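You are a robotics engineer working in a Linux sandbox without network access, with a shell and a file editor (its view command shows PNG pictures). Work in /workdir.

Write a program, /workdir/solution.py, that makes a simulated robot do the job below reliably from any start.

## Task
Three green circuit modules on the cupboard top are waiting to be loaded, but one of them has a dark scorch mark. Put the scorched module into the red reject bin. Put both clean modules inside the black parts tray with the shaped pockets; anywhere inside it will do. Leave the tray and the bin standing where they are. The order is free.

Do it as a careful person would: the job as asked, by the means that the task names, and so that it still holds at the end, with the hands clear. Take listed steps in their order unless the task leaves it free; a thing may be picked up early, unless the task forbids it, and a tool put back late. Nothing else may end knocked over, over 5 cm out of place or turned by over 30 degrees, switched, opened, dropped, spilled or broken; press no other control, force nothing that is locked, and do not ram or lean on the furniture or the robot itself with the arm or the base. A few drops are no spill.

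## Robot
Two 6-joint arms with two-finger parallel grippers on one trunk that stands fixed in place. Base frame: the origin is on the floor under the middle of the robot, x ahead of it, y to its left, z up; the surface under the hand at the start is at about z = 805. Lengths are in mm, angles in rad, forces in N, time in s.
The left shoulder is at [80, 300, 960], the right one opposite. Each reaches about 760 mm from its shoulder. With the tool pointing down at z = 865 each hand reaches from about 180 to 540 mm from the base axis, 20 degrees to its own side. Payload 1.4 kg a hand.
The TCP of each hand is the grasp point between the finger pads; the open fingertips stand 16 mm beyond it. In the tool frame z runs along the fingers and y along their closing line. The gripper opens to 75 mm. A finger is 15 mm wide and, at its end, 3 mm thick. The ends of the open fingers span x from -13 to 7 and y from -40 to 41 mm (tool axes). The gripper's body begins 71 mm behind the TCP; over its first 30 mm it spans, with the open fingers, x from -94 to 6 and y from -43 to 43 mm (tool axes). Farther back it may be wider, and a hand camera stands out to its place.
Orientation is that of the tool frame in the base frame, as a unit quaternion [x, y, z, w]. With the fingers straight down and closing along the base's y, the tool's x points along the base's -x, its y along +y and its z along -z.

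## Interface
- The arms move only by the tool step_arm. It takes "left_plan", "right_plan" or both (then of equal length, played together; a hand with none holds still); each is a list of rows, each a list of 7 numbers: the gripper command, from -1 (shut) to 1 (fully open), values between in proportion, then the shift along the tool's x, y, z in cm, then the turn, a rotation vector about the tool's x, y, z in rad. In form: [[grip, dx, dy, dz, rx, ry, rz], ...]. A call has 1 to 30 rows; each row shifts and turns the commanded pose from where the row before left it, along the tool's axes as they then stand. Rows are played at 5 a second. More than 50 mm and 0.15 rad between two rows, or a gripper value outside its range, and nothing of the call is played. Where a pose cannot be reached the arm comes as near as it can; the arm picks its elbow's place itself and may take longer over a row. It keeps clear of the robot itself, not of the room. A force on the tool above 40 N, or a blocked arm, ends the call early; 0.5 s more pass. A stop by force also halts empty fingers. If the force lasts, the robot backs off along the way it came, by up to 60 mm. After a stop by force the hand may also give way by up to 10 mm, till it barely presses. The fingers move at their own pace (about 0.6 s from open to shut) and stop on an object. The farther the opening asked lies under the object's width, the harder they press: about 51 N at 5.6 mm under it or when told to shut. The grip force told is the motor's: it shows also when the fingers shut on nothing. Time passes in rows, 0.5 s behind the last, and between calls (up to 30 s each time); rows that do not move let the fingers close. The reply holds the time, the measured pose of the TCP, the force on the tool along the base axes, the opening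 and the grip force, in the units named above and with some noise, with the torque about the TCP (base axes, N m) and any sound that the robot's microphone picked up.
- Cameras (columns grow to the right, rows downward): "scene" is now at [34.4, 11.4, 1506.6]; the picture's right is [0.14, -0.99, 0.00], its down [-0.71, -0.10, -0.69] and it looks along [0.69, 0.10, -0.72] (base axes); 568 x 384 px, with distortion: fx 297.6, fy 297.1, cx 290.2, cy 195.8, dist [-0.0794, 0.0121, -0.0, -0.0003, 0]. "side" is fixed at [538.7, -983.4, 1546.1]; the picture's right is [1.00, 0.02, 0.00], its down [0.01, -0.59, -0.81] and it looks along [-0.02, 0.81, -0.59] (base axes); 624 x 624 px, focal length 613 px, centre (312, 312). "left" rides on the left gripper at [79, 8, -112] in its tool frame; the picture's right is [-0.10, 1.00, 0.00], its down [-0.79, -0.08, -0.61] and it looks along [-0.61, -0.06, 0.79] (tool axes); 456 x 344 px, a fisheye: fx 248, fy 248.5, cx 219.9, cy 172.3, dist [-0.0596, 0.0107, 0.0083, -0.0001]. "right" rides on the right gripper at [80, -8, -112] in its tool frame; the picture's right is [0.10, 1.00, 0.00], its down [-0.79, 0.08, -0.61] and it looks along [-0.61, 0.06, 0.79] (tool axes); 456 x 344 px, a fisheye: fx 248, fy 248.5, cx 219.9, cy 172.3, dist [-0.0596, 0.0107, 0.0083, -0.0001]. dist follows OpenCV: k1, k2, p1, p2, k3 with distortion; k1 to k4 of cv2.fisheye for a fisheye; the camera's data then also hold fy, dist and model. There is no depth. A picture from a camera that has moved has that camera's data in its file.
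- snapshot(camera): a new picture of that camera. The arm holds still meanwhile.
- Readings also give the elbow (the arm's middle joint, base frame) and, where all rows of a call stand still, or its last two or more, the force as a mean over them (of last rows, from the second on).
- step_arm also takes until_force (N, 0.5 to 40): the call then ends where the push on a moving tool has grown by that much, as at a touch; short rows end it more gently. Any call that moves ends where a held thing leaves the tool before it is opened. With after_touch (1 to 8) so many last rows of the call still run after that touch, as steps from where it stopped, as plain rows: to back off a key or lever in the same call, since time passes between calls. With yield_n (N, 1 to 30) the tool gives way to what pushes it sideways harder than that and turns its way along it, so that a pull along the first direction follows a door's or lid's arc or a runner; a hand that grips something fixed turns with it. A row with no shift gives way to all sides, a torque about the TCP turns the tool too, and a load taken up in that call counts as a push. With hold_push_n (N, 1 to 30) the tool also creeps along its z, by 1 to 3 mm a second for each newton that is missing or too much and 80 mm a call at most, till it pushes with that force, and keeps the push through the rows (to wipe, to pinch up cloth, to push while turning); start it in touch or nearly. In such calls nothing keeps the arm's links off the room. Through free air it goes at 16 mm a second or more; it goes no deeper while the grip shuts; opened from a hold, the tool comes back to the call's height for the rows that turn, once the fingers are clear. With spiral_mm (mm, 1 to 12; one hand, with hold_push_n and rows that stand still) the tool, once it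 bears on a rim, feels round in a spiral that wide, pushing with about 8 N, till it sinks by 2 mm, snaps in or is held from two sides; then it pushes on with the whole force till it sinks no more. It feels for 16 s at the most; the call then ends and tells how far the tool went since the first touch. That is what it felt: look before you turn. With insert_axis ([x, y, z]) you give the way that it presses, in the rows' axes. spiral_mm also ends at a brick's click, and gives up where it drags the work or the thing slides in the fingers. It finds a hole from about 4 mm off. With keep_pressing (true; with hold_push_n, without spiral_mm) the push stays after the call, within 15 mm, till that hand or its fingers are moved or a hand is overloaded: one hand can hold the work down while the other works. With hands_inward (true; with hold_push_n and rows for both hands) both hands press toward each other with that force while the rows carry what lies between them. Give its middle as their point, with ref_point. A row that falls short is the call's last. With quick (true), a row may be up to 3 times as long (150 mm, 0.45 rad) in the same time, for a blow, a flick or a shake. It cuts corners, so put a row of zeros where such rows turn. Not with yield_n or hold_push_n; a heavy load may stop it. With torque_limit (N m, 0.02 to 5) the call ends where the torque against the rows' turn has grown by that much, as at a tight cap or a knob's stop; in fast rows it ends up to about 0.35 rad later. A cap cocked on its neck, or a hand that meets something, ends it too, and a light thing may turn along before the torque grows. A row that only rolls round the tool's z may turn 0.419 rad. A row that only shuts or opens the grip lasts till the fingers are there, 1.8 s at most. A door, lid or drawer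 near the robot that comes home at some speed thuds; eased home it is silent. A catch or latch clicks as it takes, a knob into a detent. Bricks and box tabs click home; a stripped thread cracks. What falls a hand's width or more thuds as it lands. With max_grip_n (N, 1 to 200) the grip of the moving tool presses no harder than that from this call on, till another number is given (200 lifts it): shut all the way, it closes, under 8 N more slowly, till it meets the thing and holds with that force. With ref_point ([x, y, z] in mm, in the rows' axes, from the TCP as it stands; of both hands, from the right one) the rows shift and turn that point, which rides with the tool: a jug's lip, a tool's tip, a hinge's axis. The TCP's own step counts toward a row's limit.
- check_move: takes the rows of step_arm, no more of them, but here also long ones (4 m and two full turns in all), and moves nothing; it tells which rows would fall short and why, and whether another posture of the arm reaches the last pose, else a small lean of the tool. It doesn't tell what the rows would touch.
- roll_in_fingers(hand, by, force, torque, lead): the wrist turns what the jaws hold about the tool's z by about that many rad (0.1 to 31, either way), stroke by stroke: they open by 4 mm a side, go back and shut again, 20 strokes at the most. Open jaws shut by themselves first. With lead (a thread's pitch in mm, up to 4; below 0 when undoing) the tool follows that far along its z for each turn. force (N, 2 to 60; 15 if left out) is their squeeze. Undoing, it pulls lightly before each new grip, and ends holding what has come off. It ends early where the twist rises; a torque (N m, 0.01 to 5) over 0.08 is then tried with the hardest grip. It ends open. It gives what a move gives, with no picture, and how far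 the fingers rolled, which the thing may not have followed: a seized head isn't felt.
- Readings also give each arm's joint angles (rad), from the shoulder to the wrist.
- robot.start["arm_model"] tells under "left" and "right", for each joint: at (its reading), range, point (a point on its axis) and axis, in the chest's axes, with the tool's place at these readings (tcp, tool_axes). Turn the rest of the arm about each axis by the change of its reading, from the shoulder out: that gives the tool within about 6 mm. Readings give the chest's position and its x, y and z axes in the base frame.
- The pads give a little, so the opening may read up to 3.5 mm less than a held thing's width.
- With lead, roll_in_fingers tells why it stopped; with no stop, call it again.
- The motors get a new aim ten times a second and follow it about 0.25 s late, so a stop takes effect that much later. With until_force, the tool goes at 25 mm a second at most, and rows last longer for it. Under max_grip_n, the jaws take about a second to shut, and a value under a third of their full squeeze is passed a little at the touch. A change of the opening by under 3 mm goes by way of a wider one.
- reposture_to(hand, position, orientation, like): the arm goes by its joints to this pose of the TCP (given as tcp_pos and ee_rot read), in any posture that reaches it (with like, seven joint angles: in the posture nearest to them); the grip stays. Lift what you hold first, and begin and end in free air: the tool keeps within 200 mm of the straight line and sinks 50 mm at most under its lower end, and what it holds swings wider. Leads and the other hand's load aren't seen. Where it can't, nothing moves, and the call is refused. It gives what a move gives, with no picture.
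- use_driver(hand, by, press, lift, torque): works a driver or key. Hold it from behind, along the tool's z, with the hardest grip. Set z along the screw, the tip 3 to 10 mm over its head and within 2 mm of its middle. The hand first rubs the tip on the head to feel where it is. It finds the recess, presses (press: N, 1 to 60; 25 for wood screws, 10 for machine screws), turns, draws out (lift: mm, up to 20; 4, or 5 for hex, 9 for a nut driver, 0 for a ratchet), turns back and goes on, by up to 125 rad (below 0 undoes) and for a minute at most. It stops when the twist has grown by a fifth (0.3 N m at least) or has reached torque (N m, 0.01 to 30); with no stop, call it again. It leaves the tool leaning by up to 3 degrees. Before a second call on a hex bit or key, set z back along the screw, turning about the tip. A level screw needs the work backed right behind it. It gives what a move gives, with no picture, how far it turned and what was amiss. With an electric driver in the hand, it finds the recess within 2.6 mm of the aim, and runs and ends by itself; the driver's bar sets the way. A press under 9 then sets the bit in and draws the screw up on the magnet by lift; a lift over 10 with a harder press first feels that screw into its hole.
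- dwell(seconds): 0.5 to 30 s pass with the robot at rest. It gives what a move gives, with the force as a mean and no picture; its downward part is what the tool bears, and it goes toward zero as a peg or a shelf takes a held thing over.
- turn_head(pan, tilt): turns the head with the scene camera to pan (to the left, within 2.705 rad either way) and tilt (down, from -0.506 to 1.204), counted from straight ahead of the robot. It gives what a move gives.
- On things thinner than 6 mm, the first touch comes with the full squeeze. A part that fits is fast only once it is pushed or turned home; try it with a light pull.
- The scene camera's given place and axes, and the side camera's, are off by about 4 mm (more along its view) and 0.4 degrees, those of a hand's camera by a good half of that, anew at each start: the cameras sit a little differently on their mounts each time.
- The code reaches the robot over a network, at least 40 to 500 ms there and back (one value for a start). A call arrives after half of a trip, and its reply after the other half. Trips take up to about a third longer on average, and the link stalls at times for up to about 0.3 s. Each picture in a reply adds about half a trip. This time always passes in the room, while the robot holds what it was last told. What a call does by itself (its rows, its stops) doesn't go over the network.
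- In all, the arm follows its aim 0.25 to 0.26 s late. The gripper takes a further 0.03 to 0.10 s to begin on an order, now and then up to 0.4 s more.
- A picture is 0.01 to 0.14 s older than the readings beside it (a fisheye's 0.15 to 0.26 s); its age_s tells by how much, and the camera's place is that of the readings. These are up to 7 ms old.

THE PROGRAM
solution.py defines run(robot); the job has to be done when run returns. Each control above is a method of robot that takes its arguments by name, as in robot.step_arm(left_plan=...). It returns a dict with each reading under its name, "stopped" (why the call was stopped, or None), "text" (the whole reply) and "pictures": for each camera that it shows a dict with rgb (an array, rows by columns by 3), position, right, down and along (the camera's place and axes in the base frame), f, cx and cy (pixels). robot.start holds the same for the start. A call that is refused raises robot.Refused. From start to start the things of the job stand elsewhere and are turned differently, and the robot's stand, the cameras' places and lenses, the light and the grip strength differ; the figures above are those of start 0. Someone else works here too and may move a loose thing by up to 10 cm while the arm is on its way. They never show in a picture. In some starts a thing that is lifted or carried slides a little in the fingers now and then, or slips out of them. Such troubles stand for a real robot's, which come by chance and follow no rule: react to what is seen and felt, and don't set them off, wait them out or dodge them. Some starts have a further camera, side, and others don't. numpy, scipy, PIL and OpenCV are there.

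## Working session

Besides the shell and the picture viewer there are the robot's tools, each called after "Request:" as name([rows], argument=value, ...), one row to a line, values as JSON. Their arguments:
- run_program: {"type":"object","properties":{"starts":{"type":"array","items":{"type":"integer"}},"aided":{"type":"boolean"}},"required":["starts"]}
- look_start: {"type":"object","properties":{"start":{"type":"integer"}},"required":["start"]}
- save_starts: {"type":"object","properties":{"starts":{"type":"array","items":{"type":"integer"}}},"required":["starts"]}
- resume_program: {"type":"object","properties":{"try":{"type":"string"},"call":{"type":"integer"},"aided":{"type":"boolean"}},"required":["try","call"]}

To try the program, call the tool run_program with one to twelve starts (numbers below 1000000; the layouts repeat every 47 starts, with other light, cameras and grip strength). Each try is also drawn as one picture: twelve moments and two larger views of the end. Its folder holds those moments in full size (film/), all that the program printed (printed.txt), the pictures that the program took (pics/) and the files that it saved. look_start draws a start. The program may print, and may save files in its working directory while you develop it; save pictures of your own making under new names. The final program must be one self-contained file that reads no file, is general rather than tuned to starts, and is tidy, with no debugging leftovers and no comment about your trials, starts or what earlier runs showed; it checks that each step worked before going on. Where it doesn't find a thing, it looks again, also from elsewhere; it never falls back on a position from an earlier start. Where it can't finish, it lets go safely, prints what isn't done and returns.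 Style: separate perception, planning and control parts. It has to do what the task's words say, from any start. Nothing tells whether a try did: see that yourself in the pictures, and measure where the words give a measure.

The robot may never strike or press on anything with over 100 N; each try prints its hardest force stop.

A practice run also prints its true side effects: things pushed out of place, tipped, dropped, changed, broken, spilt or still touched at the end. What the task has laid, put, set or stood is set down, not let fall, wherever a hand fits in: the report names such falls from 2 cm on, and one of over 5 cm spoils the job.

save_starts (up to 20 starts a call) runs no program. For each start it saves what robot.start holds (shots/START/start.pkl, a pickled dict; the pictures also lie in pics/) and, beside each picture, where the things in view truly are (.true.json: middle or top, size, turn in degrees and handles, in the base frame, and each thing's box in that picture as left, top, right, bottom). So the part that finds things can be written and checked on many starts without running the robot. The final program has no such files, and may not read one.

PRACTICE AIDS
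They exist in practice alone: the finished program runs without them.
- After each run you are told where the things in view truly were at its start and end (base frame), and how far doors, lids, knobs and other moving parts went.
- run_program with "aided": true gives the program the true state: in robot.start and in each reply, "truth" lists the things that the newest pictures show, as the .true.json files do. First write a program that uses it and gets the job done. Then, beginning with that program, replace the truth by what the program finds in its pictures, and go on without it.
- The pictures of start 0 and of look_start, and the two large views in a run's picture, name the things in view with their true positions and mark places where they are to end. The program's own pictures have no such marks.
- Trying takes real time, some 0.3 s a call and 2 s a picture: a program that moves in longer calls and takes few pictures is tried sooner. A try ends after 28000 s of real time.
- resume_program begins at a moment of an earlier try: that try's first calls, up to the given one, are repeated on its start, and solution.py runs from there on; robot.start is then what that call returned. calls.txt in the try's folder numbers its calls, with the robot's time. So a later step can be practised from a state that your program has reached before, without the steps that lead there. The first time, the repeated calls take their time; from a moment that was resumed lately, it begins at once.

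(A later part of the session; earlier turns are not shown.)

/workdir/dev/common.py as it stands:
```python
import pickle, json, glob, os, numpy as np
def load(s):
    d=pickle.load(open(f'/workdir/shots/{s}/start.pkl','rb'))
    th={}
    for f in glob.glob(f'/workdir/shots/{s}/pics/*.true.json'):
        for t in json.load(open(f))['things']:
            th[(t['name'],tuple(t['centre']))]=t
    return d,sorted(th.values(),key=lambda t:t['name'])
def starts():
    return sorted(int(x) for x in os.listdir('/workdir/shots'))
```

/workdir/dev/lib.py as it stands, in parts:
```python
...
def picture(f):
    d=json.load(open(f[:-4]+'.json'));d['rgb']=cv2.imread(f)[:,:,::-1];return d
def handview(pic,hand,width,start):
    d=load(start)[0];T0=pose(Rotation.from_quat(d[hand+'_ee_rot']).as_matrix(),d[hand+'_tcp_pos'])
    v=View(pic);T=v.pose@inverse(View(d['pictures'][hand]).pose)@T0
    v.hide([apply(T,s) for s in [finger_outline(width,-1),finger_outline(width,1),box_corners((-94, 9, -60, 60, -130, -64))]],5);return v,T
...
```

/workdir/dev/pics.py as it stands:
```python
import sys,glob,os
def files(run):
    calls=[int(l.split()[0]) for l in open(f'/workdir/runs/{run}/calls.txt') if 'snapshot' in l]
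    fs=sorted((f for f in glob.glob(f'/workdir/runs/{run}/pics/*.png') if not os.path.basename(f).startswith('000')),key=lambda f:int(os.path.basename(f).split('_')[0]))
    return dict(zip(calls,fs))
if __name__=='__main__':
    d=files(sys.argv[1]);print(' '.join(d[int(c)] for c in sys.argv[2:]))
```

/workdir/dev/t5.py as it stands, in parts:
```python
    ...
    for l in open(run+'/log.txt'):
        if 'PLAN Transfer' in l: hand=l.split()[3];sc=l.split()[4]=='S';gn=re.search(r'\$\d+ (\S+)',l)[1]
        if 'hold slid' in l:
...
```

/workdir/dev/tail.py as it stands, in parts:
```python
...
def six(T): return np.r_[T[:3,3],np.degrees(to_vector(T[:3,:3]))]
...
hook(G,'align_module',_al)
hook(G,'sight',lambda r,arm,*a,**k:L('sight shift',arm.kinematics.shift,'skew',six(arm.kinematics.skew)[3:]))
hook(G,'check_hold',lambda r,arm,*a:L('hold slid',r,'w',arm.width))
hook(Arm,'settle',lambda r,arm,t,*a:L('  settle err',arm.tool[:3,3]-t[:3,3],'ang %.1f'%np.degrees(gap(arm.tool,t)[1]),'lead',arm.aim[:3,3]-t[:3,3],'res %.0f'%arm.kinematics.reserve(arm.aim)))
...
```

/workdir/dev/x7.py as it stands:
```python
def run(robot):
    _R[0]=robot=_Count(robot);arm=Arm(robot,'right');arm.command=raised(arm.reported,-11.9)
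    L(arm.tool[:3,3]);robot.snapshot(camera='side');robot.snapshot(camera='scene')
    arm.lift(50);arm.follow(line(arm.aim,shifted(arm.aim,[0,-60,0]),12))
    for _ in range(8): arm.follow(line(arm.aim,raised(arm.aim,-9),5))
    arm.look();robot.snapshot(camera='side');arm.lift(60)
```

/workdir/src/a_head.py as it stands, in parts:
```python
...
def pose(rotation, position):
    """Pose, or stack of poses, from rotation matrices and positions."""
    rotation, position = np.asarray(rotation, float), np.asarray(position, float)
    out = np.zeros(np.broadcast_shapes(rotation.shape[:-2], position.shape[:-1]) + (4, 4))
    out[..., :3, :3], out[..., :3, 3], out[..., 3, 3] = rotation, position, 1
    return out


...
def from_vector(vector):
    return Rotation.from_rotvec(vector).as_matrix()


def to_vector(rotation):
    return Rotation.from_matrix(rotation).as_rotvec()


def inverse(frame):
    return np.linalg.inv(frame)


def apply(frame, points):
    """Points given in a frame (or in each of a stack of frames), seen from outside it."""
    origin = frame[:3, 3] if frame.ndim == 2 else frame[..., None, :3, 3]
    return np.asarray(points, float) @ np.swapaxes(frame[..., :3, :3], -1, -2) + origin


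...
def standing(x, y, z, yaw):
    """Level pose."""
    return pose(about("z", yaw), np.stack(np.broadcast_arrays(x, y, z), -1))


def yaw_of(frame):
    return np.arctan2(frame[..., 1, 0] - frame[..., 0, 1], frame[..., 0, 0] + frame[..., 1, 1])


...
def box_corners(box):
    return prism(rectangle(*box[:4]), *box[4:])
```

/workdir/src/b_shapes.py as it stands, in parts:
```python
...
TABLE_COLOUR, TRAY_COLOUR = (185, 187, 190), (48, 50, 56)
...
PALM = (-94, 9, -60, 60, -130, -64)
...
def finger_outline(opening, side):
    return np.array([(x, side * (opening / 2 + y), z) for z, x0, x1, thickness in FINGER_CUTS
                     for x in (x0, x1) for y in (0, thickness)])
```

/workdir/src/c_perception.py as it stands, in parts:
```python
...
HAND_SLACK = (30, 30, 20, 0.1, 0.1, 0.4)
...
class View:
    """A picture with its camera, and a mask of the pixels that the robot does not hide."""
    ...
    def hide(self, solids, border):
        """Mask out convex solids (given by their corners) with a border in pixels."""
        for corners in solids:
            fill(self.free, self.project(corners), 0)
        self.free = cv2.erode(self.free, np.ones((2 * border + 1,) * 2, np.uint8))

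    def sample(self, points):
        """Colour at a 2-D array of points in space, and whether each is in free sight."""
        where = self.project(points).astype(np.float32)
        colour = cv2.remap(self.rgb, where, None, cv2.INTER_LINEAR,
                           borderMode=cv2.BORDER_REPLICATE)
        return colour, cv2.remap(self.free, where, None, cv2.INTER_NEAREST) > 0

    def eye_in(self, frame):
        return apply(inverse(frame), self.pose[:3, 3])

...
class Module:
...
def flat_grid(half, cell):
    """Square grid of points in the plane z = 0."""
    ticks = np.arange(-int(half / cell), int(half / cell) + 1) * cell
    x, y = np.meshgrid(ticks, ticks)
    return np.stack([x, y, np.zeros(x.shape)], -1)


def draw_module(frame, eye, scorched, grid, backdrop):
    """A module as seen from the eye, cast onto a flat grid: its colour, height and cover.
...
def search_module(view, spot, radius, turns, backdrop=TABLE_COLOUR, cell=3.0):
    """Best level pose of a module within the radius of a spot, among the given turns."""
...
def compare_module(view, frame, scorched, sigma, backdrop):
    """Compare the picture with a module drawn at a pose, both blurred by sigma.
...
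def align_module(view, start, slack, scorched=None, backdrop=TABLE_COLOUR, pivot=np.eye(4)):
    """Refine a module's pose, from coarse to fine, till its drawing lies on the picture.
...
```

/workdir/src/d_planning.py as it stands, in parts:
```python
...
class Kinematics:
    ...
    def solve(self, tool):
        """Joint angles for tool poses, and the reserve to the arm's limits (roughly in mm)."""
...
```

View /workdir/view/a.png

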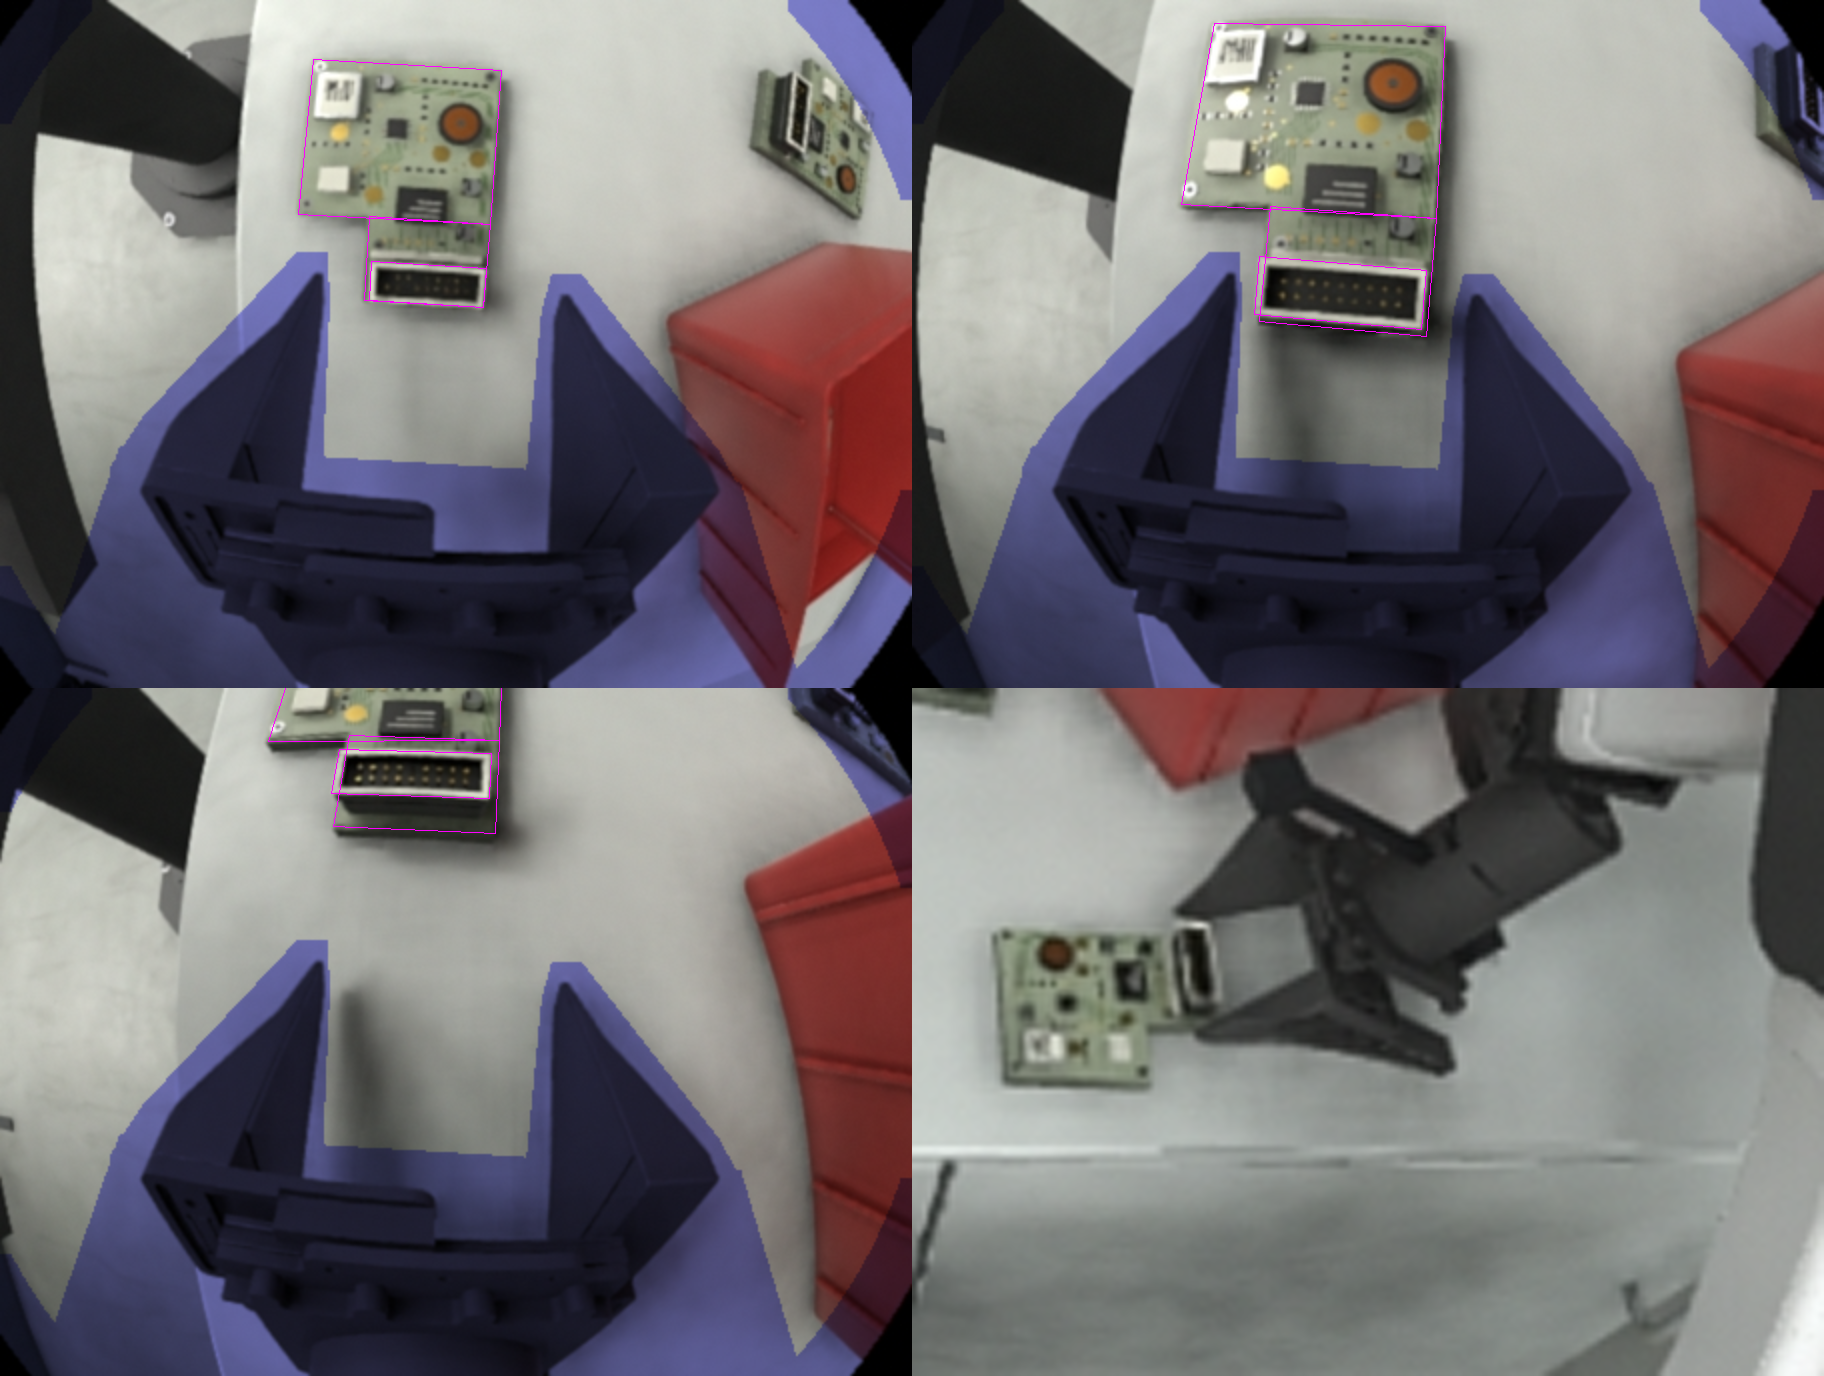

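```bash
cd /workdir/dev && cat > t10.py <<'E'
from lib import *
def rect(v,F,scorched,cell=.3):
    plane=F@standing(0,0,10,0);grid=flat_grid(70,cell)
    dr,_,cov=draw_module(standing(0,0,-10,0),v.eye_in(plane),scorched,grid,TABLE_COLOUR)
    im,fr=v.sample(apply(plane,grid));e=cv2.Canny(dr.astype(np.uint8),30,60)>0
    o=im.copy();o[e]=(255,0,255);return o[::-1,60:-60,::-1].astype(np.uint8)
if __name__=='__main__':
  ims=[];M=standing(385.7,-182.7,805,np.radians(177.5))
  for f in ('013_start16/pics/061_right.png','013_start16/pics/069_right.png'):
    v,T=handview(picture('/workdir/runs/'+f),'right',75,16)
    st=search_module(v,M[:3,3],54,yaw_of(M)+np.radians([-12,-6,0,6,12]))
    for sl in (HAND_SLACK,(30,30,20,.001,.001,.4)):
        m=align_module(v,st,sl,False);print(m.match,v.eye_in(m.pose));ims.append(rect(v,m.pose,False,.22))
  cv2.imwrite('/workdir/view/a.png',np.hstack(ims))
E
python3 t10.py
```

```text
0.8458234667778015 [  3.96   4.94 232.67]
0.8437401056289673 [ -6.49  27.06 227.26]
0.6679161190986633 [-14.69  32.07 175.41]
0.7023329734802246 [-27.96  49.96 163.16]
```

View /workdir/view/a.png

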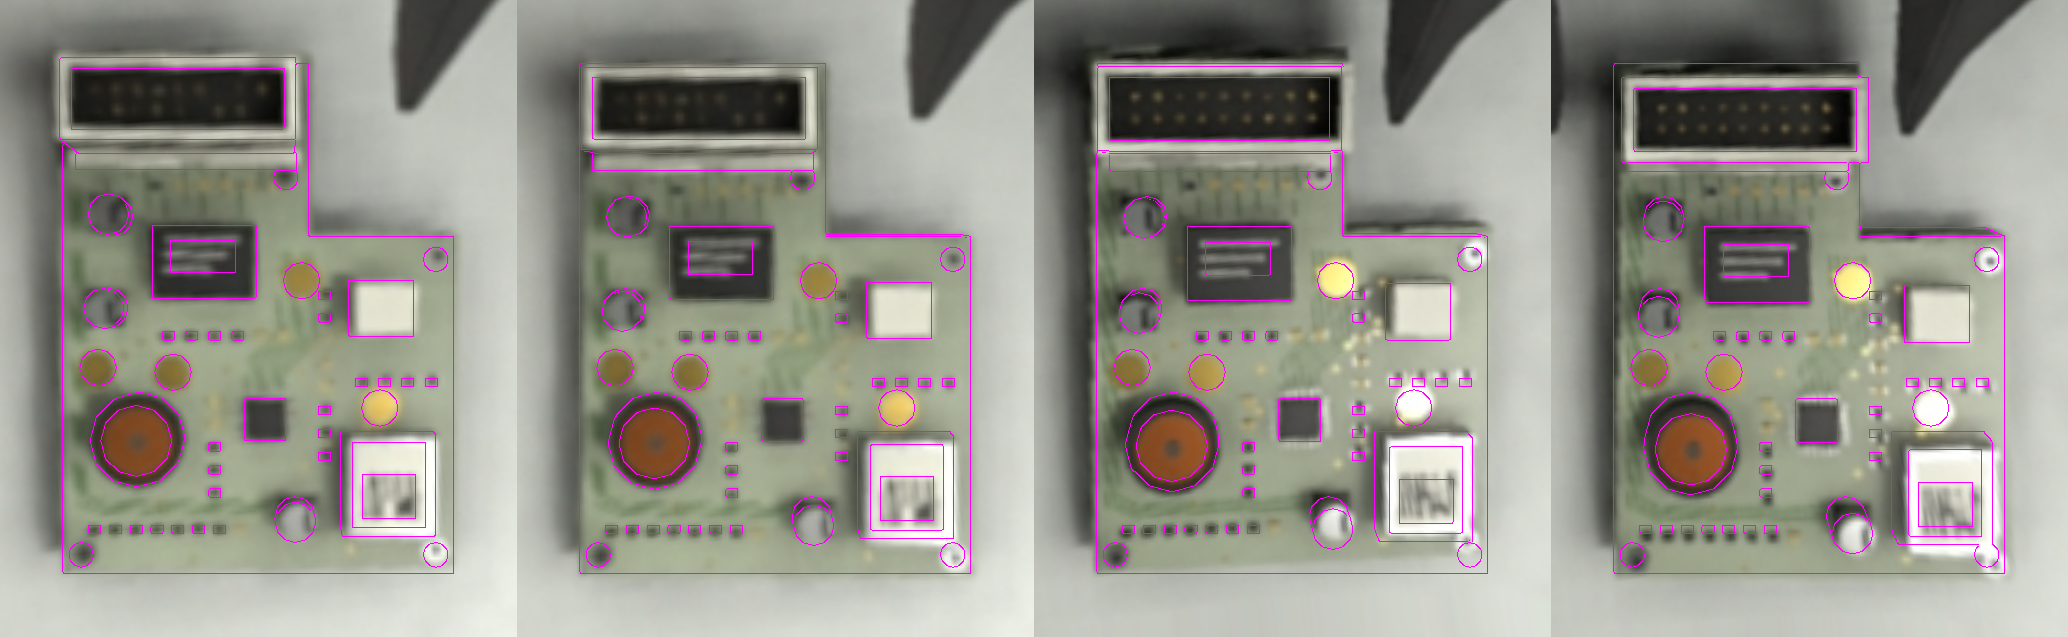

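```bash
cd /workdir/dev && nproc && grep -vE "move|STILL" ../runs/009_start1/log.txt | head -40; cat > data.py <<'E'
from lib import *
from pics import files
import re,os
def nums(s): return np.array([float(x) for x in re.findall(r'-?\d+\.?\d*',s)])
def picks(run):
    F=files(run);s=int(run.split('start')[1]);out=[];w=75
    for l in open(f'/workdir/runs/{run}/log.txt'):
        if not l.startswith('['): continue
        c=int(l[1:l.index(']')])
        if 'PLAN Transfer' in l or 'PLAN Slide' in l:
            p=l.split();x=nums(l[l.index('[',1):l.index(']',6)]);out.append(dict(run=run,start=s,hand=p[3],scorched=p[4]=='S',pose=standing(*x[:3],np.radians(x[3])),grasp=l.split('$')[1].split()[1],looks=[],holds=[]))
        elif ' move ' in l: w=float(l.split()[-1])
        elif 'sight shift' in l and out: out[-1]['looks'].append((F[c],w))
        elif 'hold slid' in l and out: out[-1]['holds'].append((F[c],w))
    return out
def hv(p,f,w):
    pic=picture(f);v=View(pic);d=load(0)[0];h=p['hand']
    T0=pose(Rotation.from_quat(d[h+'_ee_rot']).as_matrix(),d[h+'_tcp_pos'])
    T=v.pose@inverse(View(d['pictures'][h]).pose)@T0
    v.hide([apply(T,s) for s in [finger_outline(w,-1),finger_outline(w,1),box_corners(PALM)]],5);return v,T
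def allpicks(lo=9):
    return [p for r in sorted(os.listdir('/workdir/runs')) if int(r[:3])>=lo and os.path.exists(f'/workdir/runs/{r}/log.txt') for p in picks(r)]
if __name__=='__main__':
    P=allpicks();print(len(P),sum(len(p['looks'])==3 for p in P),Counter(p['grasp'] for p in P))
E
python3 data.py
```

```text
2
[8] SURVEY bin [ 690.8 -311.2  805.   -96.8] tray [580.9 232.9 805.   48.1]
[8]    wait [ 445.8 -167.2  805.     4.9] m0.92 s1.00 sh1.02
[8]    wait [ 425.8 -333.8  805.   139.5] m0.90 s1.00 sh0.29
[8]    wait [ 620.7 -160.4  805.   -90.4] m0.89 s1.00 sh1.09
[8] PLAN Transfer right S [ 425.8 -333.8  805.   139.5] $22 pinch2+12 None
[10]   align m0.91 s1.00 [-1.1 -2.1  0.7 -2.  -0.7 -1.7]
[10] sight shift [1.7 0.3 1. ] skew [ 1.6 -0.7 -2. ]
[12]   align m0.91 s0.98 [ 2.1  0.6  0.7  0.  -0.1 -0.3]
[12] sight shift [2.2 0.8 0.3] skew [ 1.5 -0.8 -2.3]
[16]   settle err [ 2.  -0.3  1.3] ang 1.7 lead [-6.  -0.7 -7.1] res 80
[19]   align m0.82 s0.88 [ 2.1  0.4 -0.7  0.8 -1.5  0. ]
[19] hold slid 2.6584574079180605 w 15.8
[21]   align m0.69 s0.88 [ 1.2  0.4 -0.3  0.6  0.6 -0.3]
[21] hold slid 1.7488245871634618 w 15.8
[26] ATBIN m0.79 s0.60 scenecorr [-2.  -2.6  5.8] trueerr [10.3 -8.9 -3.4] ([633.0, -319.0, 1010.0], -97.0, 40, [954.0, 1066.0]) ([676.0, -305.0, 867.0], -96.0, 0, [805.0, 930.0])
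[37] lower over -3.231774901375843 pred [ 651.5 -312.4  854.9] yaw -102 tilt 33 low 804 true ([646.0, -315.0, 854.0], -100.0, 27, [809.0, 899.0])
[43] SURVEY bin [ 690.8 -311.5  805.   -96.6] tray [580.8 232.7 805.   48.1]
[43]    wait [ 445.8 -167.2  805.     4.9] m0.92 s1.00 sh1.04
[43]    wait [ 620.7 -160.3  805.   -90.4] m0.89 s1.00 sh1.09
[43] PLAN Transfer left c [ 445.8 -167.2  805.     4.9] $18 pinch+34 None
[45]   align m0.90 s1.00 [-7.8  3.3 12.2 -5.1 -2.3  1.5]
[45] TROUBLE in sight the module is not where it was seen
[51] SURVEY bin [ 690.7 -311.3  805.   -96.5] tray [580.8 232.7 805.   48.1]
[51]    wait [ 445.8 -167.2  805.     4.9] m0.92 s1.00 sh1.04
[51]    wait [ 620.7 -160.4  805.   -90.4] m0.89 s1.00 sh1.09
[51] PLAN Transfer left c [ 445.8 -167.2  805.     4.9] $20 pinch+42 None
[53]   align m0.89 s1.00 [-15.6   7.7  15.5  -5.6  -2.4   1.5]
[53] TROUBLE in sight the module is not where it was seen
[59] SURVEY bin [ 690.7 -311.2  805.   -96.5] tray [580.8 232.7 805.   48.1]
[59]    wait [ 445.8 -167.2  805.     4.9] m0.92 s1.00 sh1.04
[59]    wait [ 620.7 -160.4  805.   -90.4] m0.89 s1.00 sh1.10
[59] PLAN Transfer left c [ 445.8 -167.2  805.     4.9] $20 tabB+34 None
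[62]   align m0.45 s1.00 [ -0.6 -13.2  -5.6  10.7   5.2  -5.8]
[62] TROUBLE in sight the module is not where it was seen
[68] SURVEY bin [ 690.8 -311.5  805.   -96.6] tray [580.8 232.7 805.   48.1]
[68]    wait [ 445.8 -167.2  805.     4.9] m0.92 s1.00 sh1.04
[68]    wait [ 620.7 -160.4  805.   -90.4] m0.89 s1.00 sh1.09
[68] PLAN Transfer left c [ 445.8 -167.2  805.     4.9] $23 tabB+24 None
[70]   align m0.90 s0.99 [ 0.8 10.  12.7 -4.8 -2.3 -4.4]
[70] TROUBLE in sight the module is not where it was seen
65 15 Counter({'pinch+34': 6, 'pinch2+12': 5, 'pinch+0': 5, 'tabB+34': 4, 'tabB+42': 4, 'pinch+24': 4, 'tabA+0': 4, 'pinch+12': 3, 'pinch2+42': 3, 'pinch+42': 2, 'deep-12': 2, 'deep+0': 2, 'pinch2+34': 2, 'pinch-12': 2, 'tabB+24': 1, 'tabA+42': 1, 'tabA+34': 1, 'pinch2+0': 1, '[-123.2': 1, 'tabA+12': 1, 'tabA+24': 1, 'tabA-12': 1, 'pinch2-12': 1, '[-128.3': 1, 'pinch2+24': 1, 'endA+0': 1, 'endA-25': 1, 'endA-12': 1, 'endA+42': 1, 'endA+12': 1, 'endB+42': 1})
```

```bash
cd /workdir/dev && cat > t11.py <<'E'
from data import *
def align2(view, start, slack, scorched, stages, backdrop=TABLE_COLOUR):
    frame=start
    for sigma,k in stages:
        stiffness=np.diag(1/(np.asarray(slack,float)*[1,1,1,k,k,1])**2)
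        for _ in range(8):
            match, seen, normal, gradient = compare_module(view, frame, scorched, sigma, backdrop)
            moved = inverse(start) @ frame
            step = np.linalg.solve(normal + stiffness, gradient - stiffness @ np.r_[moved[:3, 3], to_vector(moved[:3, :3])])
            frame = frame @ pose(from_vector(step[3:]), step[:3])
            if np.linalg.norm(step * [1, 1, 1, 40, 40, 40]) < 0.1 * sigma: break
    return Module(frame,match,seen,1),np.degrees(np.sqrt(np.diag(np.linalg.inv(normal+1e-9*np.eye(6)))[3:5]))
V={'A':((4,1),(2,1),(1,1)),'B':((4,.05),(2,.3),(1,.5)),'C':((4,.05),(2,.3),(1,.5),(.5,.5))}
np.set_printoptions(precision=1,floatmode='fixed',sign=' ')
tot={k:[] for k in V}
for p in allpicks():
    if len(p['looks'])<2: continue
    M=p['pose'];res={k:[] for k in V}
    for f,w in p['looks']:
        v,T=hv(p,f,w);st=search_module(v,M[:3,3],54,yaw_of(M)+np.radians([-12,-6,0,6,12]));o=''
        for k,sg in V.items():
            m,sd=align2(v,st,HAND_SLACK,p['scorched'],sg);t=M@inverse(m.pose)@T
            r=np.r_[six(inverse(M)@m.pose)[3:5],(apply(t,[0,0,16])-apply(T,[0,0,16]))[2]];res[k].append(r);o+=f' | {m.match:.2f} {r}'
        e=v.eye_in(m.pose);print(p['run'],p['grasp'].ljust(9),'%2.0f'%np.degrees(np.arccos(e[2]/np.linalg.norm(e))),o,sd)
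    for k in V: tot[k].append(np.ptp(res[k],axis=0))
    print()
for k in V: print(k,np.mean(tot[k],0),np.max(tot[k],0))
E
time python3 t11.py
```

```text
009_start1 pinch2+12 29  | 0.91 [-2.0 -0.7  1.1] | 0.91 [-2.0 -0.7  1.1] | 0.86 [-2.2 -0.9  1.3] [ 0.2  0.2]
009_start1 pinch2+12 35  | 0.91 [-1.9 -0.8  0.3] | 0.91 [-1.9 -0.8  0.2] | 0.85 [-2.2 -0.9  0.6] [ 0.1  0.2]

009_start1 pinch+0   25  | 0.92 [-0.1  0.2  4.1] | 0.92 [-0.1  0.2  4.1] | 0.89 [ 0.2  0.2  3.9] [ 0.2  0.2]
009_start1 pinch+0   31  | 0.92 [ 0.3  0.6  3.6] | 0.92 [ 0.3  0.6  3.6] | 0.89 [ 0.4  0.5  3.6] [ 0.2  0.2]

009_start1 pinch+24  45  | 0.89 [-6.0 -0.5 -4.3] | 0.89 [-5.9 -0.5 -4.4] | 0.84 [-5.7 -0.8 -5.0] [ 0.2  0.2]
009_start1 pinch+24  48  | 0.88 [-5.9 -0.3 -3.4] | 0.88 [-5.9 -0.3 -3.5] | 0.84 [-5.8 -0.7 -3.9] [ 0.1  0.2]

009_start1 tabA+42   44  | 0.84 [ 0.3  2.5 -2.8] | 0.84 [ 0.3  2.4 -2.8] | 0.78 [ 0.3  2.4 -2.6] [ 0.1  0.2]
009_start1 tabA+42   56  | 0.81 [ 0.5  2.2 -5.4] | 0.82 [ 0.6  2.2 -5.4] | 0.75 [ 0.4  2.0 -5.2] [ 0.1  0.1]

009_start1 pinch+24  42  | 0.91 [-4.4 -2.1 -1.2] | 0.91 [-4.4 -2.1 -1.3] | 0.86 [-4.2 -2.4 -1.9] [ 0.2  0.2]
009_start1 pinch+24  52  | 0.88 [-5.2 -2.4 -6.7] | 0.88 [-5.1 -2.4 -6.8] | 0.83 [-5.2 -2.6 -6.9] [ 0.1  0.2]

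009_start2 pinch+12  33  | 0.92 [-2.6  0.5  4.0] | 0.92 [-2.5  0.4  3.9] | 0.89 [-2.4  0.3  3.6] [ 0.2  0.2]
009_start2 pinch+12  41  | 0.92 [-2.3  0.8  2.9] | 0.92 [-2.3  0.8  2.8] | 0.88 [-2.3  0.7  2.7] [ 0.2  0.2]

009_start2 tabA+0    13  | 0.84 [-1.1  0.1  1.5] | 0.84 [-1.1  0.1  1.4] | 0.80 [-0.9 -0.0  1.5] [ 0.3  0.4]
009_start2 tabA+0    14  | 0.82 [-2.1  0.8  1.3] | 0.82 [-2.0  0.8  1.2] | 0.77 [-1.6  0.7  1.2] [ 0.3  0.3]

009_start2 pinch+24  43  | 0.88 [-1.4 -1.0 -0.4] | 0.88 [-1.4 -1.0 -0.5] | 0.85 [-1.5 -1.1 -0.8] [ 0.2  0.2]
009_start2 pinch+24  51  | 0.86 [-0.9 -1.3 -2.7] | 0.86 [-0.9 -1.3 -2.6] | 0.81 [-1.2 -1.4 -2.3] [ 0.1  0.2]

009_start3 pinch2+0  21  | 0.91 [ 0.0 -0.4  2.8] | 0.91 [-0.0 -0.4  2.8] | 0.88 [ 0.1 -0.7  2.4] [ 0.2  0.2]
009_start3 pinch2+0  24  | 0.92 [ 0.3 -0.4  1.8] | 0.92 [ 0.3 -0.4  1.8] | 0.89 [ 0.2 -0.6  1.8] [ 0.2  0.2]

009_start3 pinch+0   27  | 0.75 [-3.9 -2.0  0.8] | 0.75 [-3.7 -2.0  0.4] | 0.74 [-2.9 -2.0 -0.1] [ 0.3  0.3]
009_start3 pinch+0   31  | 0.80 [-1.1 -2.8 -2.6] | 0.80 [-0.9 -2.7 -2.7] | 0.76 [-2.0 -2.2 -0.6] [ 0.3  0.2]

009_start3 tabA+0    16  | 0.83 [-0.6  0.2 -0.6] | 0.83 [-0.6  0.2 -0.6] | 0.78 [-0.6  0.7 -0.4] [ 0.3  0.4]
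009_start3 tabA+0    14  | 0.81 [-0.7  0.3 -0.2] | 0.81 [-0.7  0.3 -0.2] | 0.76 [-0.5  0.7 -0.1] [ 0.2  0.3]

009_start3 pinch2+42 47  | 0.90 [ 1.8 -0.9  0.7] | 0.90 [ 1.7 -0.9  0.7] | 0.85 [ 1.3 -0.8  1.0] [ 0.1  0.2]
009_start3 pinch2+42 54  | 0.89 [ 2.1  0.1 -0.9] | 0.89 [ 2.1  0.1 -0.9] | 0.83 [ 1.7  0.1 -0.7] [ 0.1  0.1]

009_start4 tabA+0    13  | 0.88 [-5.9 -1.0  4.0] | 0.89 [-5.4 -0.7  3.8] | 0.84 [-5.8 -1.1  4.0] [ 0.3  0.4]
009_start4 tabA+0    13  | 0.88 [-5.3 -1.9  1.7] | 0.89 [-5.0 -1.9  1.5] | 0.83 [-5.2 -1.8  1.5] [ 0.2  0.3]

009_start4 tabA+24   26  | 0.91 [-2.3 -1.1  3.0] | 0.91 [-2.0 -1.1  2.9] | 0.86 [-2.1 -1.3  3.0] [ 0.3  0.3]
009_start4 tabA+24   34  | 0.88 [-2.2 -0.5  1.7] | 0.88 [-2.2 -0.5  1.7] | 0.82 [-2.0 -0.9  1.9] [ 0.1  0.2]

009_start4 pinch+34  46  | 0.90 [-0.2  2.4  6.3] | 0.90 [-0.1  2.3  6.2] | 0.85 [-0.2  2.2  6.1] [ 0.1  0.2]
009_start4 pinch+34  55  | 0.88 [ 0.1  2.3  5.0] | 0.88 [ 0.1  2.3  5.0] | 0.83 [-0.0  2.2  5.0] [ 0.1  0.1]

009_start4 tabB+42   57  | 0.87 [ 1.7 -2.0  3.8] | 0.87 [ 1.7 -2.0  3.8] | 0.81 [ 1.5 -1.9  3.5] [ 0.1  0.2]
009_start4 tabB+42   66  | 0.87 [ 2.7 -2.3  3.9] | 0.87 [ 2.6 -2.3  3.9] | 0.83 [ 2.0 -2.3  3.7] [ 0.1  0.1]

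009_start4 tabB+34   53  | 0.88 [ 1.7 -1.8  3.3] | 0.88 [ 1.7 -1.8  3.4] | 0.83 [ 1.5 -1.8  3.1] [ 0.1  0.2]
009_start4 tabB+34   60  | 0.88 [ 2.2 -1.9  2.7] | 0.88 [ 2.1 -1.9  2.7] | 0.83 [ 1.8 -1.8  2.7] [ 0.1  0.2]

009_start4 pinch+12  33  | 0.84 [ 0.0  1.8  1.4] | 0.84 [-0.0  1.8  1.4] | 0.82 [ 1.0  1.6  0.2] [ 0.2  0.2]
009_start4 pinch+12  39  | 0.84 [ 1.4  1.9 -0.8] | 0.84 [ 1.3  1.9 -0.8] | 0.81 [ 1.2  1.7 -0.4] [ 0.2  0.2]

009_start4 pinch+34  46  | 0.90 [ 0.6  2.1  5.6] | 0.90 [ 0.6  2.0  5.5] | 0.85 [ 0.7  1.9  5.2] [ 0.1  0.2]
009_start4 pinch+34  54  | 0.88 [ 1.0  1.8  6.6] | 0.88 [ 1.0  1.8  6.6] | 0.83 [ 1.1  1.5  6.2] [ 0.1  0.1]

009_start5 pinch2+42 47  | 0.89 [ 0.5 -2.2  0.8] | 0.89 [ 0.5 -2.2  0.8] | 0.84 [ 0.3 -2.3  1.0] [ 0.1  0.2]
009_start5 pinch2+42 56  | 0.88 [ 1.2 -2.1 -0.1] | 0.88 [ 1.2 -2.0 -0.1] | 0.83 [ 0.8 -2.0  0.1] [ 0.1  0.1]

009_start5 tabA+0    11  | 0.82 [-1.1 -2.6  0.8] | 0.82 [-0.8 -1.8  0.5] | 0.77 [-1.5 -1.9  1.5] [ 0.4  0.5]
009_start5 tabA+0    12  | 0.83 [ 0.8 -0.1 -3.0] | 0.83 [ 0.9  0.4 -3.1] | 0.76 [-0.3  0.1 -1.8] [ 0.4  0.4]

009_start5 tabB+42   58  | 0.87 [-1.6  0.8 -6.1] | 0.87 [-1.6  0.8 -6.0] | 0.80 [-2.1  0.9 -6.0] [ 0.1  0.2]
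009_start5 tabB+42   66  | 0.86 [-1.1  0.5 -7.7] | 0.86 [-1.0  0.5 -7.6] | 0.80 [-1.4  0.4 -7.5] [ 0.1  0.2]

009_start5 tabB+34   55  | 0.86 [-2.0  0.6 -7.0] | 0.86 [-2.0  0.5 -7.0] | 0.79 [-2.3  0.6 -7.2] [ 0.1  0.2]
009_start5 tabB+34   65  | 0.86 [-1.5  0.4 -9.0] | 0.85 [-1.3  0.3 -9.0] | 0.81 [-2.1  0.3 -8.9] [ 0.1  0.2]

009_start5 tabB+34   54  | 0.87 [-0.2  2.2 -4.6] | 0.87 [-0.2  2.1 -4.6] | 0.82 [-0.4  2.0 -4.8] [ 0.1  0.2]
009_start5 tabB+34   60  | 0.87 [ 1.0  1.6 -4.1] | 0.87 [ 1.0  1.6 -4.2] | 0.82 [ 0.1  1.9 -4.6] [ 0.1  0.2]

009_start5 tabB+42   57  | 0.87 [ 0.0  1.9 -4.4] | 0.87 [ 0.0  1.9 -4.4] | 0.82 [-0.3  2.0 -4.6] [ 0.1  0.2]
009_start5 tabB+42   67  | 0.82 [ 1.8  1.4 -5.2] | 0.83 [ 1.8  1.4 -5.2] | 0.77 [ 1.7  1.1 -5.3] [ 0.1  0.1]

009_start5 pinch+0   27  | 0.85 [-1.2 -1.7  1.2] | 0.85 [-1.1 -1.6  1.1] | 0.82 [-0.1 -1.8  0.1] [ 0.3  0.3]
009_start5 pinch+0   30  | 0.86 [-0.3 -1.3 -1.3] | 0.86 [-0.3 -1.3 -1.3] | 0.83 [ 0.0 -1.4 -1.0] [ 0.3  0.2]

009_start5 pinch+34  47  | 0.89 [-2.5  0.1 -4.0] | 0.89 [-2.4  0.1 -4.1] | 0.84 [-2.5 -0.0 -4.4] [ 0.1  0.2]
009_start5 pinch+34  58  | 0.86 [-2.3 -0.1 -6.0] | 0.86 [-2.3 -0.1 -6.0] | 0.81 [-2.5 -0.2 -5.9] [ 0.1  0.1]

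009_start6 pinch+12  34  | 0.92 [-0.5  2.1  4.3] | 0.92 [-0.5  2.1  4.3] | 0.88 [-0.1  1.8  3.5] [ 0.2  0.2]
009_start6 pinch+12  41  | 0.92 [-0.4  2.5  1.6] | 0.92 [-0.3  2.5  1.6] | 0.87 [-0.4  2.3  1.6] [ 0.2  0.2]

009_start6 pinch2-12 15  | 0.87 [-1.6 -3.0 -0.7] | 0.87 [-1.6 -2.9 -0.7] | 0.83 [-1.4 -3.1 -0.6] [ 0.2  0.3]
009_start6 pinch2-12 21  | 0.89 [-1.2 -2.8 -2.7] | 0.89 [-1.2 -2.8 -2.7] | 0.85 [-1.3 -2.9 -2.4] [ 0.2  0.2]

009_start6 pinch2+24 36  | 0.91 [-1.2 -2.0  3.0] | 0.91 [-1.2 -2.0  3.0] | 0.87 [-1.5 -2.0  3.3] [ 0.2  0.2]
009_start6 pinch2+24 41  | 0.90 [-0.9 -2.0  1.6] | 0.90 [-0.9 -1.9  1.6] | 0.85 [-1.2 -1.9  1.8] [ 0.1  0.2]

011_start14 pinch2+12 29  | 0.87 [-1.9  0.7 -4.7] | 0.87 [-1.9  0.7 -4.8] | 0.84 [-1.6  0.8 -4.9] [ 0.2  0.2]
011_start14 pinch2+12 33  | 0.89 [-1.4  1.2 -5.4] | 0.89 [-1.4  1.2 -5.4] | 0.85 [-1.4  1.1 -5.5] [ 0.2  0.2]
011_start14 pinch2+12 38  | 0.89 [-0.7  1.3 -6.4] | 0.89 [-0.7  1.3 -6.4] | 0.84 [-1.0  1.4 -6.0] [ 0.2  0.2]

011_start14 pinch-12  19  | 0.81 [-3.8 -0.1  6.1] | 0.82 [-0.9  0.1 -0.3] | 0.78 [-1.0  0.3 -1.2] [ 0.3  0.3]
011_start14 pinch-12  25  | 0.84 [ 0.6 -0.1 -3.3] | 0.84 [ 0.6 -0.1 -3.2] | 0.81 [-0.1  0.3 -2.8] [ 0.2  0.2]
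011_start14 pinch-12  25  | 0.82 [-2.7  0.4  1.6] | 0.82 [-0.7 -0.0 -1.9] | 0.79 [-0.5  0.5 -3.0] [ 0.2  0.2]

011_start14 endA-25    7  | 0.81 [-1.5  1.9 -3.2] | 0.81 [-1.7  1.7 -2.8] | 0.77 [-2.1  1.6 -1.8] [ 0.4  0.4]
011_start14 endA-25    9  | 0.77 [-1.4  1.7 -4.5] | 0.77 [-1.4  1.6 -4.5] | 0.73 [-2.1  1.3 -3.6] [ 0.3  0.3]
011_start14 endA-25    9  | 0.72 [-4.3 -0.8  0.6] | 0.74 [-2.9  0.6 -1.4] | 0.69 [-3.3 -0.0 -0.8] [ 0.2  0.3]

011_start14 pinch+24  43  | 0.90 [-2.1 -0.2 -5.6] | 0.90 [-2.0 -0.2 -5.7] | 0.86 [-2.1 -0.3 -5.6] [ 0.2  0.2]
011_start14 pinch+24  50  | 0.88 [-1.5 -0.5 -7.0] | 0.88 [-1.5 -0.5 -7.0] | 0.84 [-1.8 -0.6 -6.7] [ 0.1  0.2]
011_start14 pinch+24  54  | 0.87 [-1.7 -0.4 -6.2] | 0.87 [-1.7 -0.4 -6.2] | 0.83 [-2.0 -0.5 -5.9] [ 0.1  0.2]

011_start19 endA-12    6  | 0.82 [-1.9 -0.3  4.0] | 0.82 [-1.8 -0.3  4.0] | 0.78 [-3.0 -0.0  4.6] [ 0.3  0.4]
011_start19 endA-12    4  | 0.82 [-2.6 -0.5  4.6] | 0.82 [-2.3 -0.5  4.4] | 0.78 [-2.7 -0.1  4.4] [ 0.3  0.3]
011_start19 endA-12    5  | 0.83 [-1.8  0.3  2.7] | 0.83 [-1.6  0.3  2.5] | 0.79 [-2.0  0.5  2.7] [ 0.2  0.3]

011_start19 pinch2+34 43  | 0.92 [ 1.7 -3.2  2.7] | 0.92 [ 1.6 -3.2  2.8] | 0.88 [ 1.5 -3.1  3.0] [ 0.2  0.2]
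011_start19 pinch2+34 49  | 0.90 [ 2.5 -2.2  0.7] | 0.90 [ 2.5 -2.2  0.7] | 0.84 [ 2.2 -2.3  0.9] [ 0.1  0.1]
011_start19 pinch2+34 58  | 0.88 [ 2.6 -2.2  0.5] | 0.88 [ 2.6 -2.2  0.5] | 0.82 [ 2.2 -2.0  0.6] [ 0.1  0.1]

011_start19 endA+42   39  | 0.86 [ 1.2  2.7 -4.8] | 0.86 [ 1.3  2.7 -4.8] | 0.80 [ 1.3  2.6 -4.6] [ 0.3  0.3]
011_start19 endA+42   51  | 0.83 [ 1.9  2.2 -6.8] | 0.83 [ 1.9  2.2 -6.8] | 0.76 [ 1.6  2.2 -6.5] [ 0.1  0.1]
011_start19 endA+42   56  | 0.81 [ 1.9  2.8 -6.6] | 0.81 [ 1.9  2.7 -6.6] | 0.73 [ 1.7  2.4 -6.4] [ 0.1  0.1]

011_start19 pinch+34  49  | 0.89 [-0.5  3.2  3.5] | 0.89 [-0.5  3.2  3.4] | 0.85 [-0.6  3.0  3.3] [ 0.1  0.2]
011_start19 pinch+34  55  | 0.88 [-0.6  3.2  4.0] | 0.88 [-0.6  3.2  4.0] | 0.83 [-0.7  3.0  4.0] [ 0.1  0.1]
011_start19 pinch+34  63  | 0.86 [-0.4  3.2  3.4] | 0.86 [-0.4  3.2  3.4] | 0.81 [-0.7  2.9  3.6] [ 0.1  0.1]

011_start4 pinch2+12 28  | 0.76 [-1.2 -2.2 -0.1] | 0.76 [-1.1 -2.2 -0.2] | 0.72 [-1.5 -2.4 -0.2] [ 0.2  0.3]
011_start4 pinch2+12 34  | 0.79 [-1.3 -1.7 -0.9] | 0.79 [-1.3 -1.7 -0.9] | 0.75 [-1.6 -2.0 -0.9] [ 0.2  0.2]
011_start4 pinch2+12 40  | 0.80 [-1.0 -2.0 -1.2] | 0.80 [-0.9 -2.0 -1.3] | 0.76 [-1.4 -2.1 -1.1] [ 0.1  0.2]

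011_start4 pinch+42  52  | 0.62 [-5.6  2.7  3.9] | 0.65 [-1.8  2.4  5.2] | 0.60 [-1.5  2.4  5.4] [ 0.2  0.3]
011_start4 pinch+42  67  | 0.58 [-1.1  5.6  5.4] | 0.60 [-1.2  4.5  4.7] | 0.46 [-2.4  8.4  7.3] [ 0.2  0.3]
011_start4 pinch+42  71  | 0.57 [ 0.2  5.3  5.4] | 0.59 [-1.0  4.8  5.1] | 0.42 [-2.3 10.0  8.8] [ 0.1  0.3]

011_start4 deep-12    2  | 0.82 [-1.7 -5.0  8.0] | 0.82 [-1.6 -4.6  7.8] | 0.78 [-1.9 -4.5  8.4] [ 0.3  0.4]
011_start4 deep-12    5  | 0.78 [-0.6 -4.1  6.0] | 0.78 [-0.6 -3.9  5.9] | 0.74 [-0.9 -3.7  6.4] [ 0.3  0.4]
011_start4 deep-12    4  | 0.80 [-2.0 -2.7  5.8] | 0.81 [-1.9 -2.3  5.8] | 0.77 [-2.0 -2.3  5.9] [ 0.2  0.3]

011_start4 endA+12   20  | 0.91 [-3.7 -1.4  3.1] | 0.92 [-3.6 -1.3  3.0] | 0.87 [-3.7 -1.2  3.1] [ 0.3  0.4]
011_start4 endA+12   21  | 0.92 [-3.1 -1.5  2.8] | 0.92 [-3.0 -1.4  2.8] | 0.87 [-3.2 -1.4  2.9] [ 0.3  0.3]
011_start4 endA+12   24  | 0.91 [-2.6 -1.2  1.8] | 0.91 [-2.5 -1.2  1.8] | 0.85 [-2.5 -1.3  1.8] [ 0.2  0.2]

011_start4 pinch+34  47  | 0.90 [ 0.0  2.2  5.2] | 0.90 [ 0.1  2.2  5.2] | 0.85 [ 0.0  2.0  4.9] [ 0.1  0.2]
011_start4 pinch+34  56  | 0.87 [ 0.1  2.3  4.8] | 0.87 [ 0.1  2.3  4.7] | 0.82 [ 0.0  2.1  4.6] [ 0.1  0.1]
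011_start4 pinch+34  63  | 0.85 [ 0.3  2.1  4.9] | 0.85 [ 0.3  2.1  4.9] | 0.79 [ 0.2  1.9  5.0] [ 0.1  0.1]

011_start4 endB+42   56  | 0.88 [ 1.5 -1.9  3.8] | 0.88 [ 1.5 -1.9  3.8] | 0.82 [ 1.3 -1.9  3.6] [ 0.1  0.2]
011_start4 endB+42   63  | 0.90 [ 2.1 -2.3  3.7] | 0.90 [ 2.1 -2.2  3.7] | 0.84 [ 1.7 -2.2  3.6] [ 0.1  0.2]
011_start4 endB+42   73  | 0.87 [ 2.4 -2.1  3.3] | 0.87 [ 2.3 -2.0  3.3] | 0.80 [ 3.4 -2.3  3.4] [ 0.1  0.1]

011_start4 pinch2+42 48  | 0.90 [ 0.8 -2.4  4.9] | 0.90 [ 0.8 -2.4  4.9] | 0.85 [ 0.7 -2.4  5.3] [ 0.1  0.2]
011_start4 pinch2+42 55  | 0.88 [ 1.3 -1.8  3.6] | 0.88 [ 1.3 -1.7  3.6] | 0.81 [ 1.1 -1.7  3.7] [ 0.1  0.1]
011_start4 pinch2+42 66  | 0.87 [ 1.4 -1.8  4.3] | 0.87 [ 1.4 -1.7  4.3] | 0.80 [ 1.2 -1.7  4.3] [ 0.1  0.1]

A [ 0.9  0.6  1.8] [ 5.7  2.9  9.3]
B [ 0.7  0.5  1.6] [ 2.8  2.4  5.5]
C [ 0.5  0.6  1.4] [ 2.0  7.6  5.1]
real	1m28.894s
user	1m20.242s
sys	0m5.872s
```

```bash
cd /workdir/runs && grep -h -B3 -A3 "TROUBLE in check_hold\|TROUBLE in follow" 0{09,10,11}_*/log.txt | cut -c1-170 | head -70; grep -h -B1 "hold slid" 0{09,10,11}_*/log.txt | grep -o "m0\.[0-9]*" | sort | tr '\n' ' '
```

```text
[114]     move 2 [ 656.3 -181.7  821.7] lag [2.1 1.1 7. ] F [-5.7, -0.4, 1.2] w 52.9
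[115]     move 3 [ 643.2 -183.9  832.7] lag [-11.   -1.1 -24. ] F [-0.8, -0.4, -5.8] w 52.9
[116]   align m0.33 s0.71 [ -2.2  -8.4  13.5 -15.9   0.3  -0.9]
[116] TROUBLE in check_hold the module is not in the fingers as it should be
[117]     move 2 [ 645.1 -183.6  837. ] lag [ -9.1  -0.8 -19.7] F [-0.8, -0.1, -2.6] w 74.9
[118]     move 3 [ 650.8 -183.   882.6] lag [ -3.4  -0.2 -14.1] F [-4.5, -0.3, -3.7] w 74.9
[119]     move 24 [ 206.1 -521.1 1072.6] lag [ 4.7 -0.3  0.3] F [1.5, -1.9, 2.1] w 74.9
--
[112] SPARE 16.46261924635371
[117] ATBIN m0.78 s0.73 scenecorr [-12.6  -5.8 -13. ] trueerr [ -3.3  -7.5 -16.2] ([726.0, -18.0, 1002.0], -132.0, 104, [944.0, 1060.0]) ([775.0, -77.0, 867.0], -152.0, 0
[118] SOUND heard: thud
[118] TROUBLE in follow the left arm stopped: stopped in row 4 (left hand): the held thing left the tool; the commanded pose is now the measured one
[118] TROUBLE in lower the left arm stopped: stopped in row 4 (left hand): the held thing left the tool; the commanded pose is now the measured one
[119]     move 2 [ 727.2   22.  1051.5] lag [-0.4 -0.1 -1.5] F [-2.1, 0.6, -0.5] w 74.8
[120]     move 4 [ 716.4   30.5 1055.2] lag [ 0.9 -2.3 -8.1] F [15.7, -5.6, 4.0] w 74.8
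--
[117] hold slid 3.3884554637980653 w 15.7
[118]     move 28 [612.4 374.  928.2] lag [-2.7  0.8 -5.9] F [11.0, 0.8, 1.5] w 15.3
[119]   align m0.05 s0.87 [-0.3 -0.  -0.3  0.   0.4 -0. ]
[119] TROUBLE in check_hold the module is not in the fingers as it should be
[120]     move 2 [607.4 372.6 918.8] lag [ -7.7  -0.6 -15.3] F [4.5, 1.0, 0.7] w 45.2
[121]     move 3 [600.7 371.9 935.3] lag [ 1.8  0.6 -7. ] F [6.2, 0.8, 0.1] w 45.2
[122]     move 3 [598.1 370.4 980.2] lag [-0.1 -0.8 -2. ] F [-2.5, -0.1, -1.7] w 45.2
--
[57]     move 2 [ 460.4 -415.6  834.2] lag [11.1  1.9  5.4] F [1.6, 1.9, 0.2] w 15.6
[58]     move 3 [ 444.2 -413.6  860.3] lag [ -5.1   3.9 -10.5] F [0.2, 0.0, -2.8] w 15.6
[59]   align m0.03 s0.91 [ 0.1 -0.   0.3 -0.   0.2  0. ]
[59] TROUBLE in check_hold the module is not in the fingers as it should be
[60]     move 2 [ 444.8 -413.6  860.8] lag [ -4.5   3.9 -10. ] F [0.0, 0.7, -2.6] w 46.0
[61]     move 4 [ 438.1 -407.9  880.7] lag [ 1.6 -0.8 -2.1] F [3.7, -1.7, -1.2] w 46.0
[62]     move 3 [ 435.7 -407.6  915.7] lag [-0.8 -0.5 -7.1] F [-2.9, -1.6, -2.0] w 46.0
m0.40 m0.40 m0.52 m0.53 m0.55 m0.58 m0.58 m0.59 m0.60 m0.63 m0.63 m0.65 m0.66 m0.67 m0.68 m0.68 m0.69 m0.69 m0.69 m0.71 m0.71 m0.72 m0.72 m0.73 m0.73 m0.73 m0.74 m0.74 m0.75 m0.75 m0.75 m0.75 m0.75 m0.76 m0.76 m0.76 m0.76 m0.76 m0.77 m0.77 m0.77 m0.77 m0.77 m0.78 m0.78 m0.78 m0.78 m0.78 m0.78 m0.78 m0.79 m0.79 m0.79 m0.80 m0.80 m0.80 m0.81 m0.81 m0.81 m0.81 m0.81 m0.81 m0.81 m0.81 m0.81 m0.82 m0.82 m0.82 m0.82 m0.83 m0.83 m0.83 m0.84 m0.84 m0.84 m0.84 m0.84 m0.85 m0.85 m0.85 m0.86 m0.86 m0.86 m0.86 m0.86 m0.88 m0.89 m0.90 
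```

```bash
cd /workdir/runs && grep -l "w 1[89]\.\|w 4[89]\." 0{07,08,09,10,11}_*/log.txt; grep -h -B2 -A4 "w 1[89]\.[0-9]$\|w 5[56]\.[0-9]$" 0{08,09,10,11}_*/log.txt | cut -c1-170 | head -60; grep -n "TROUBLE in check_hold" */log.txt | cut -c1-60
```

```text
007_start0/log.txt
009_start4/log.txt:133:[116] TROUBLE in check_hold the modul
011_start19/log.txt:147:[119] TROUBLE in check_hold the modu
011_start4/log.txt:79:[59] TROUBLE in check_hold the module grep: 008_*/log.txt: No such file or directory
grep: 008_*/log.txt: No such file or directory
```

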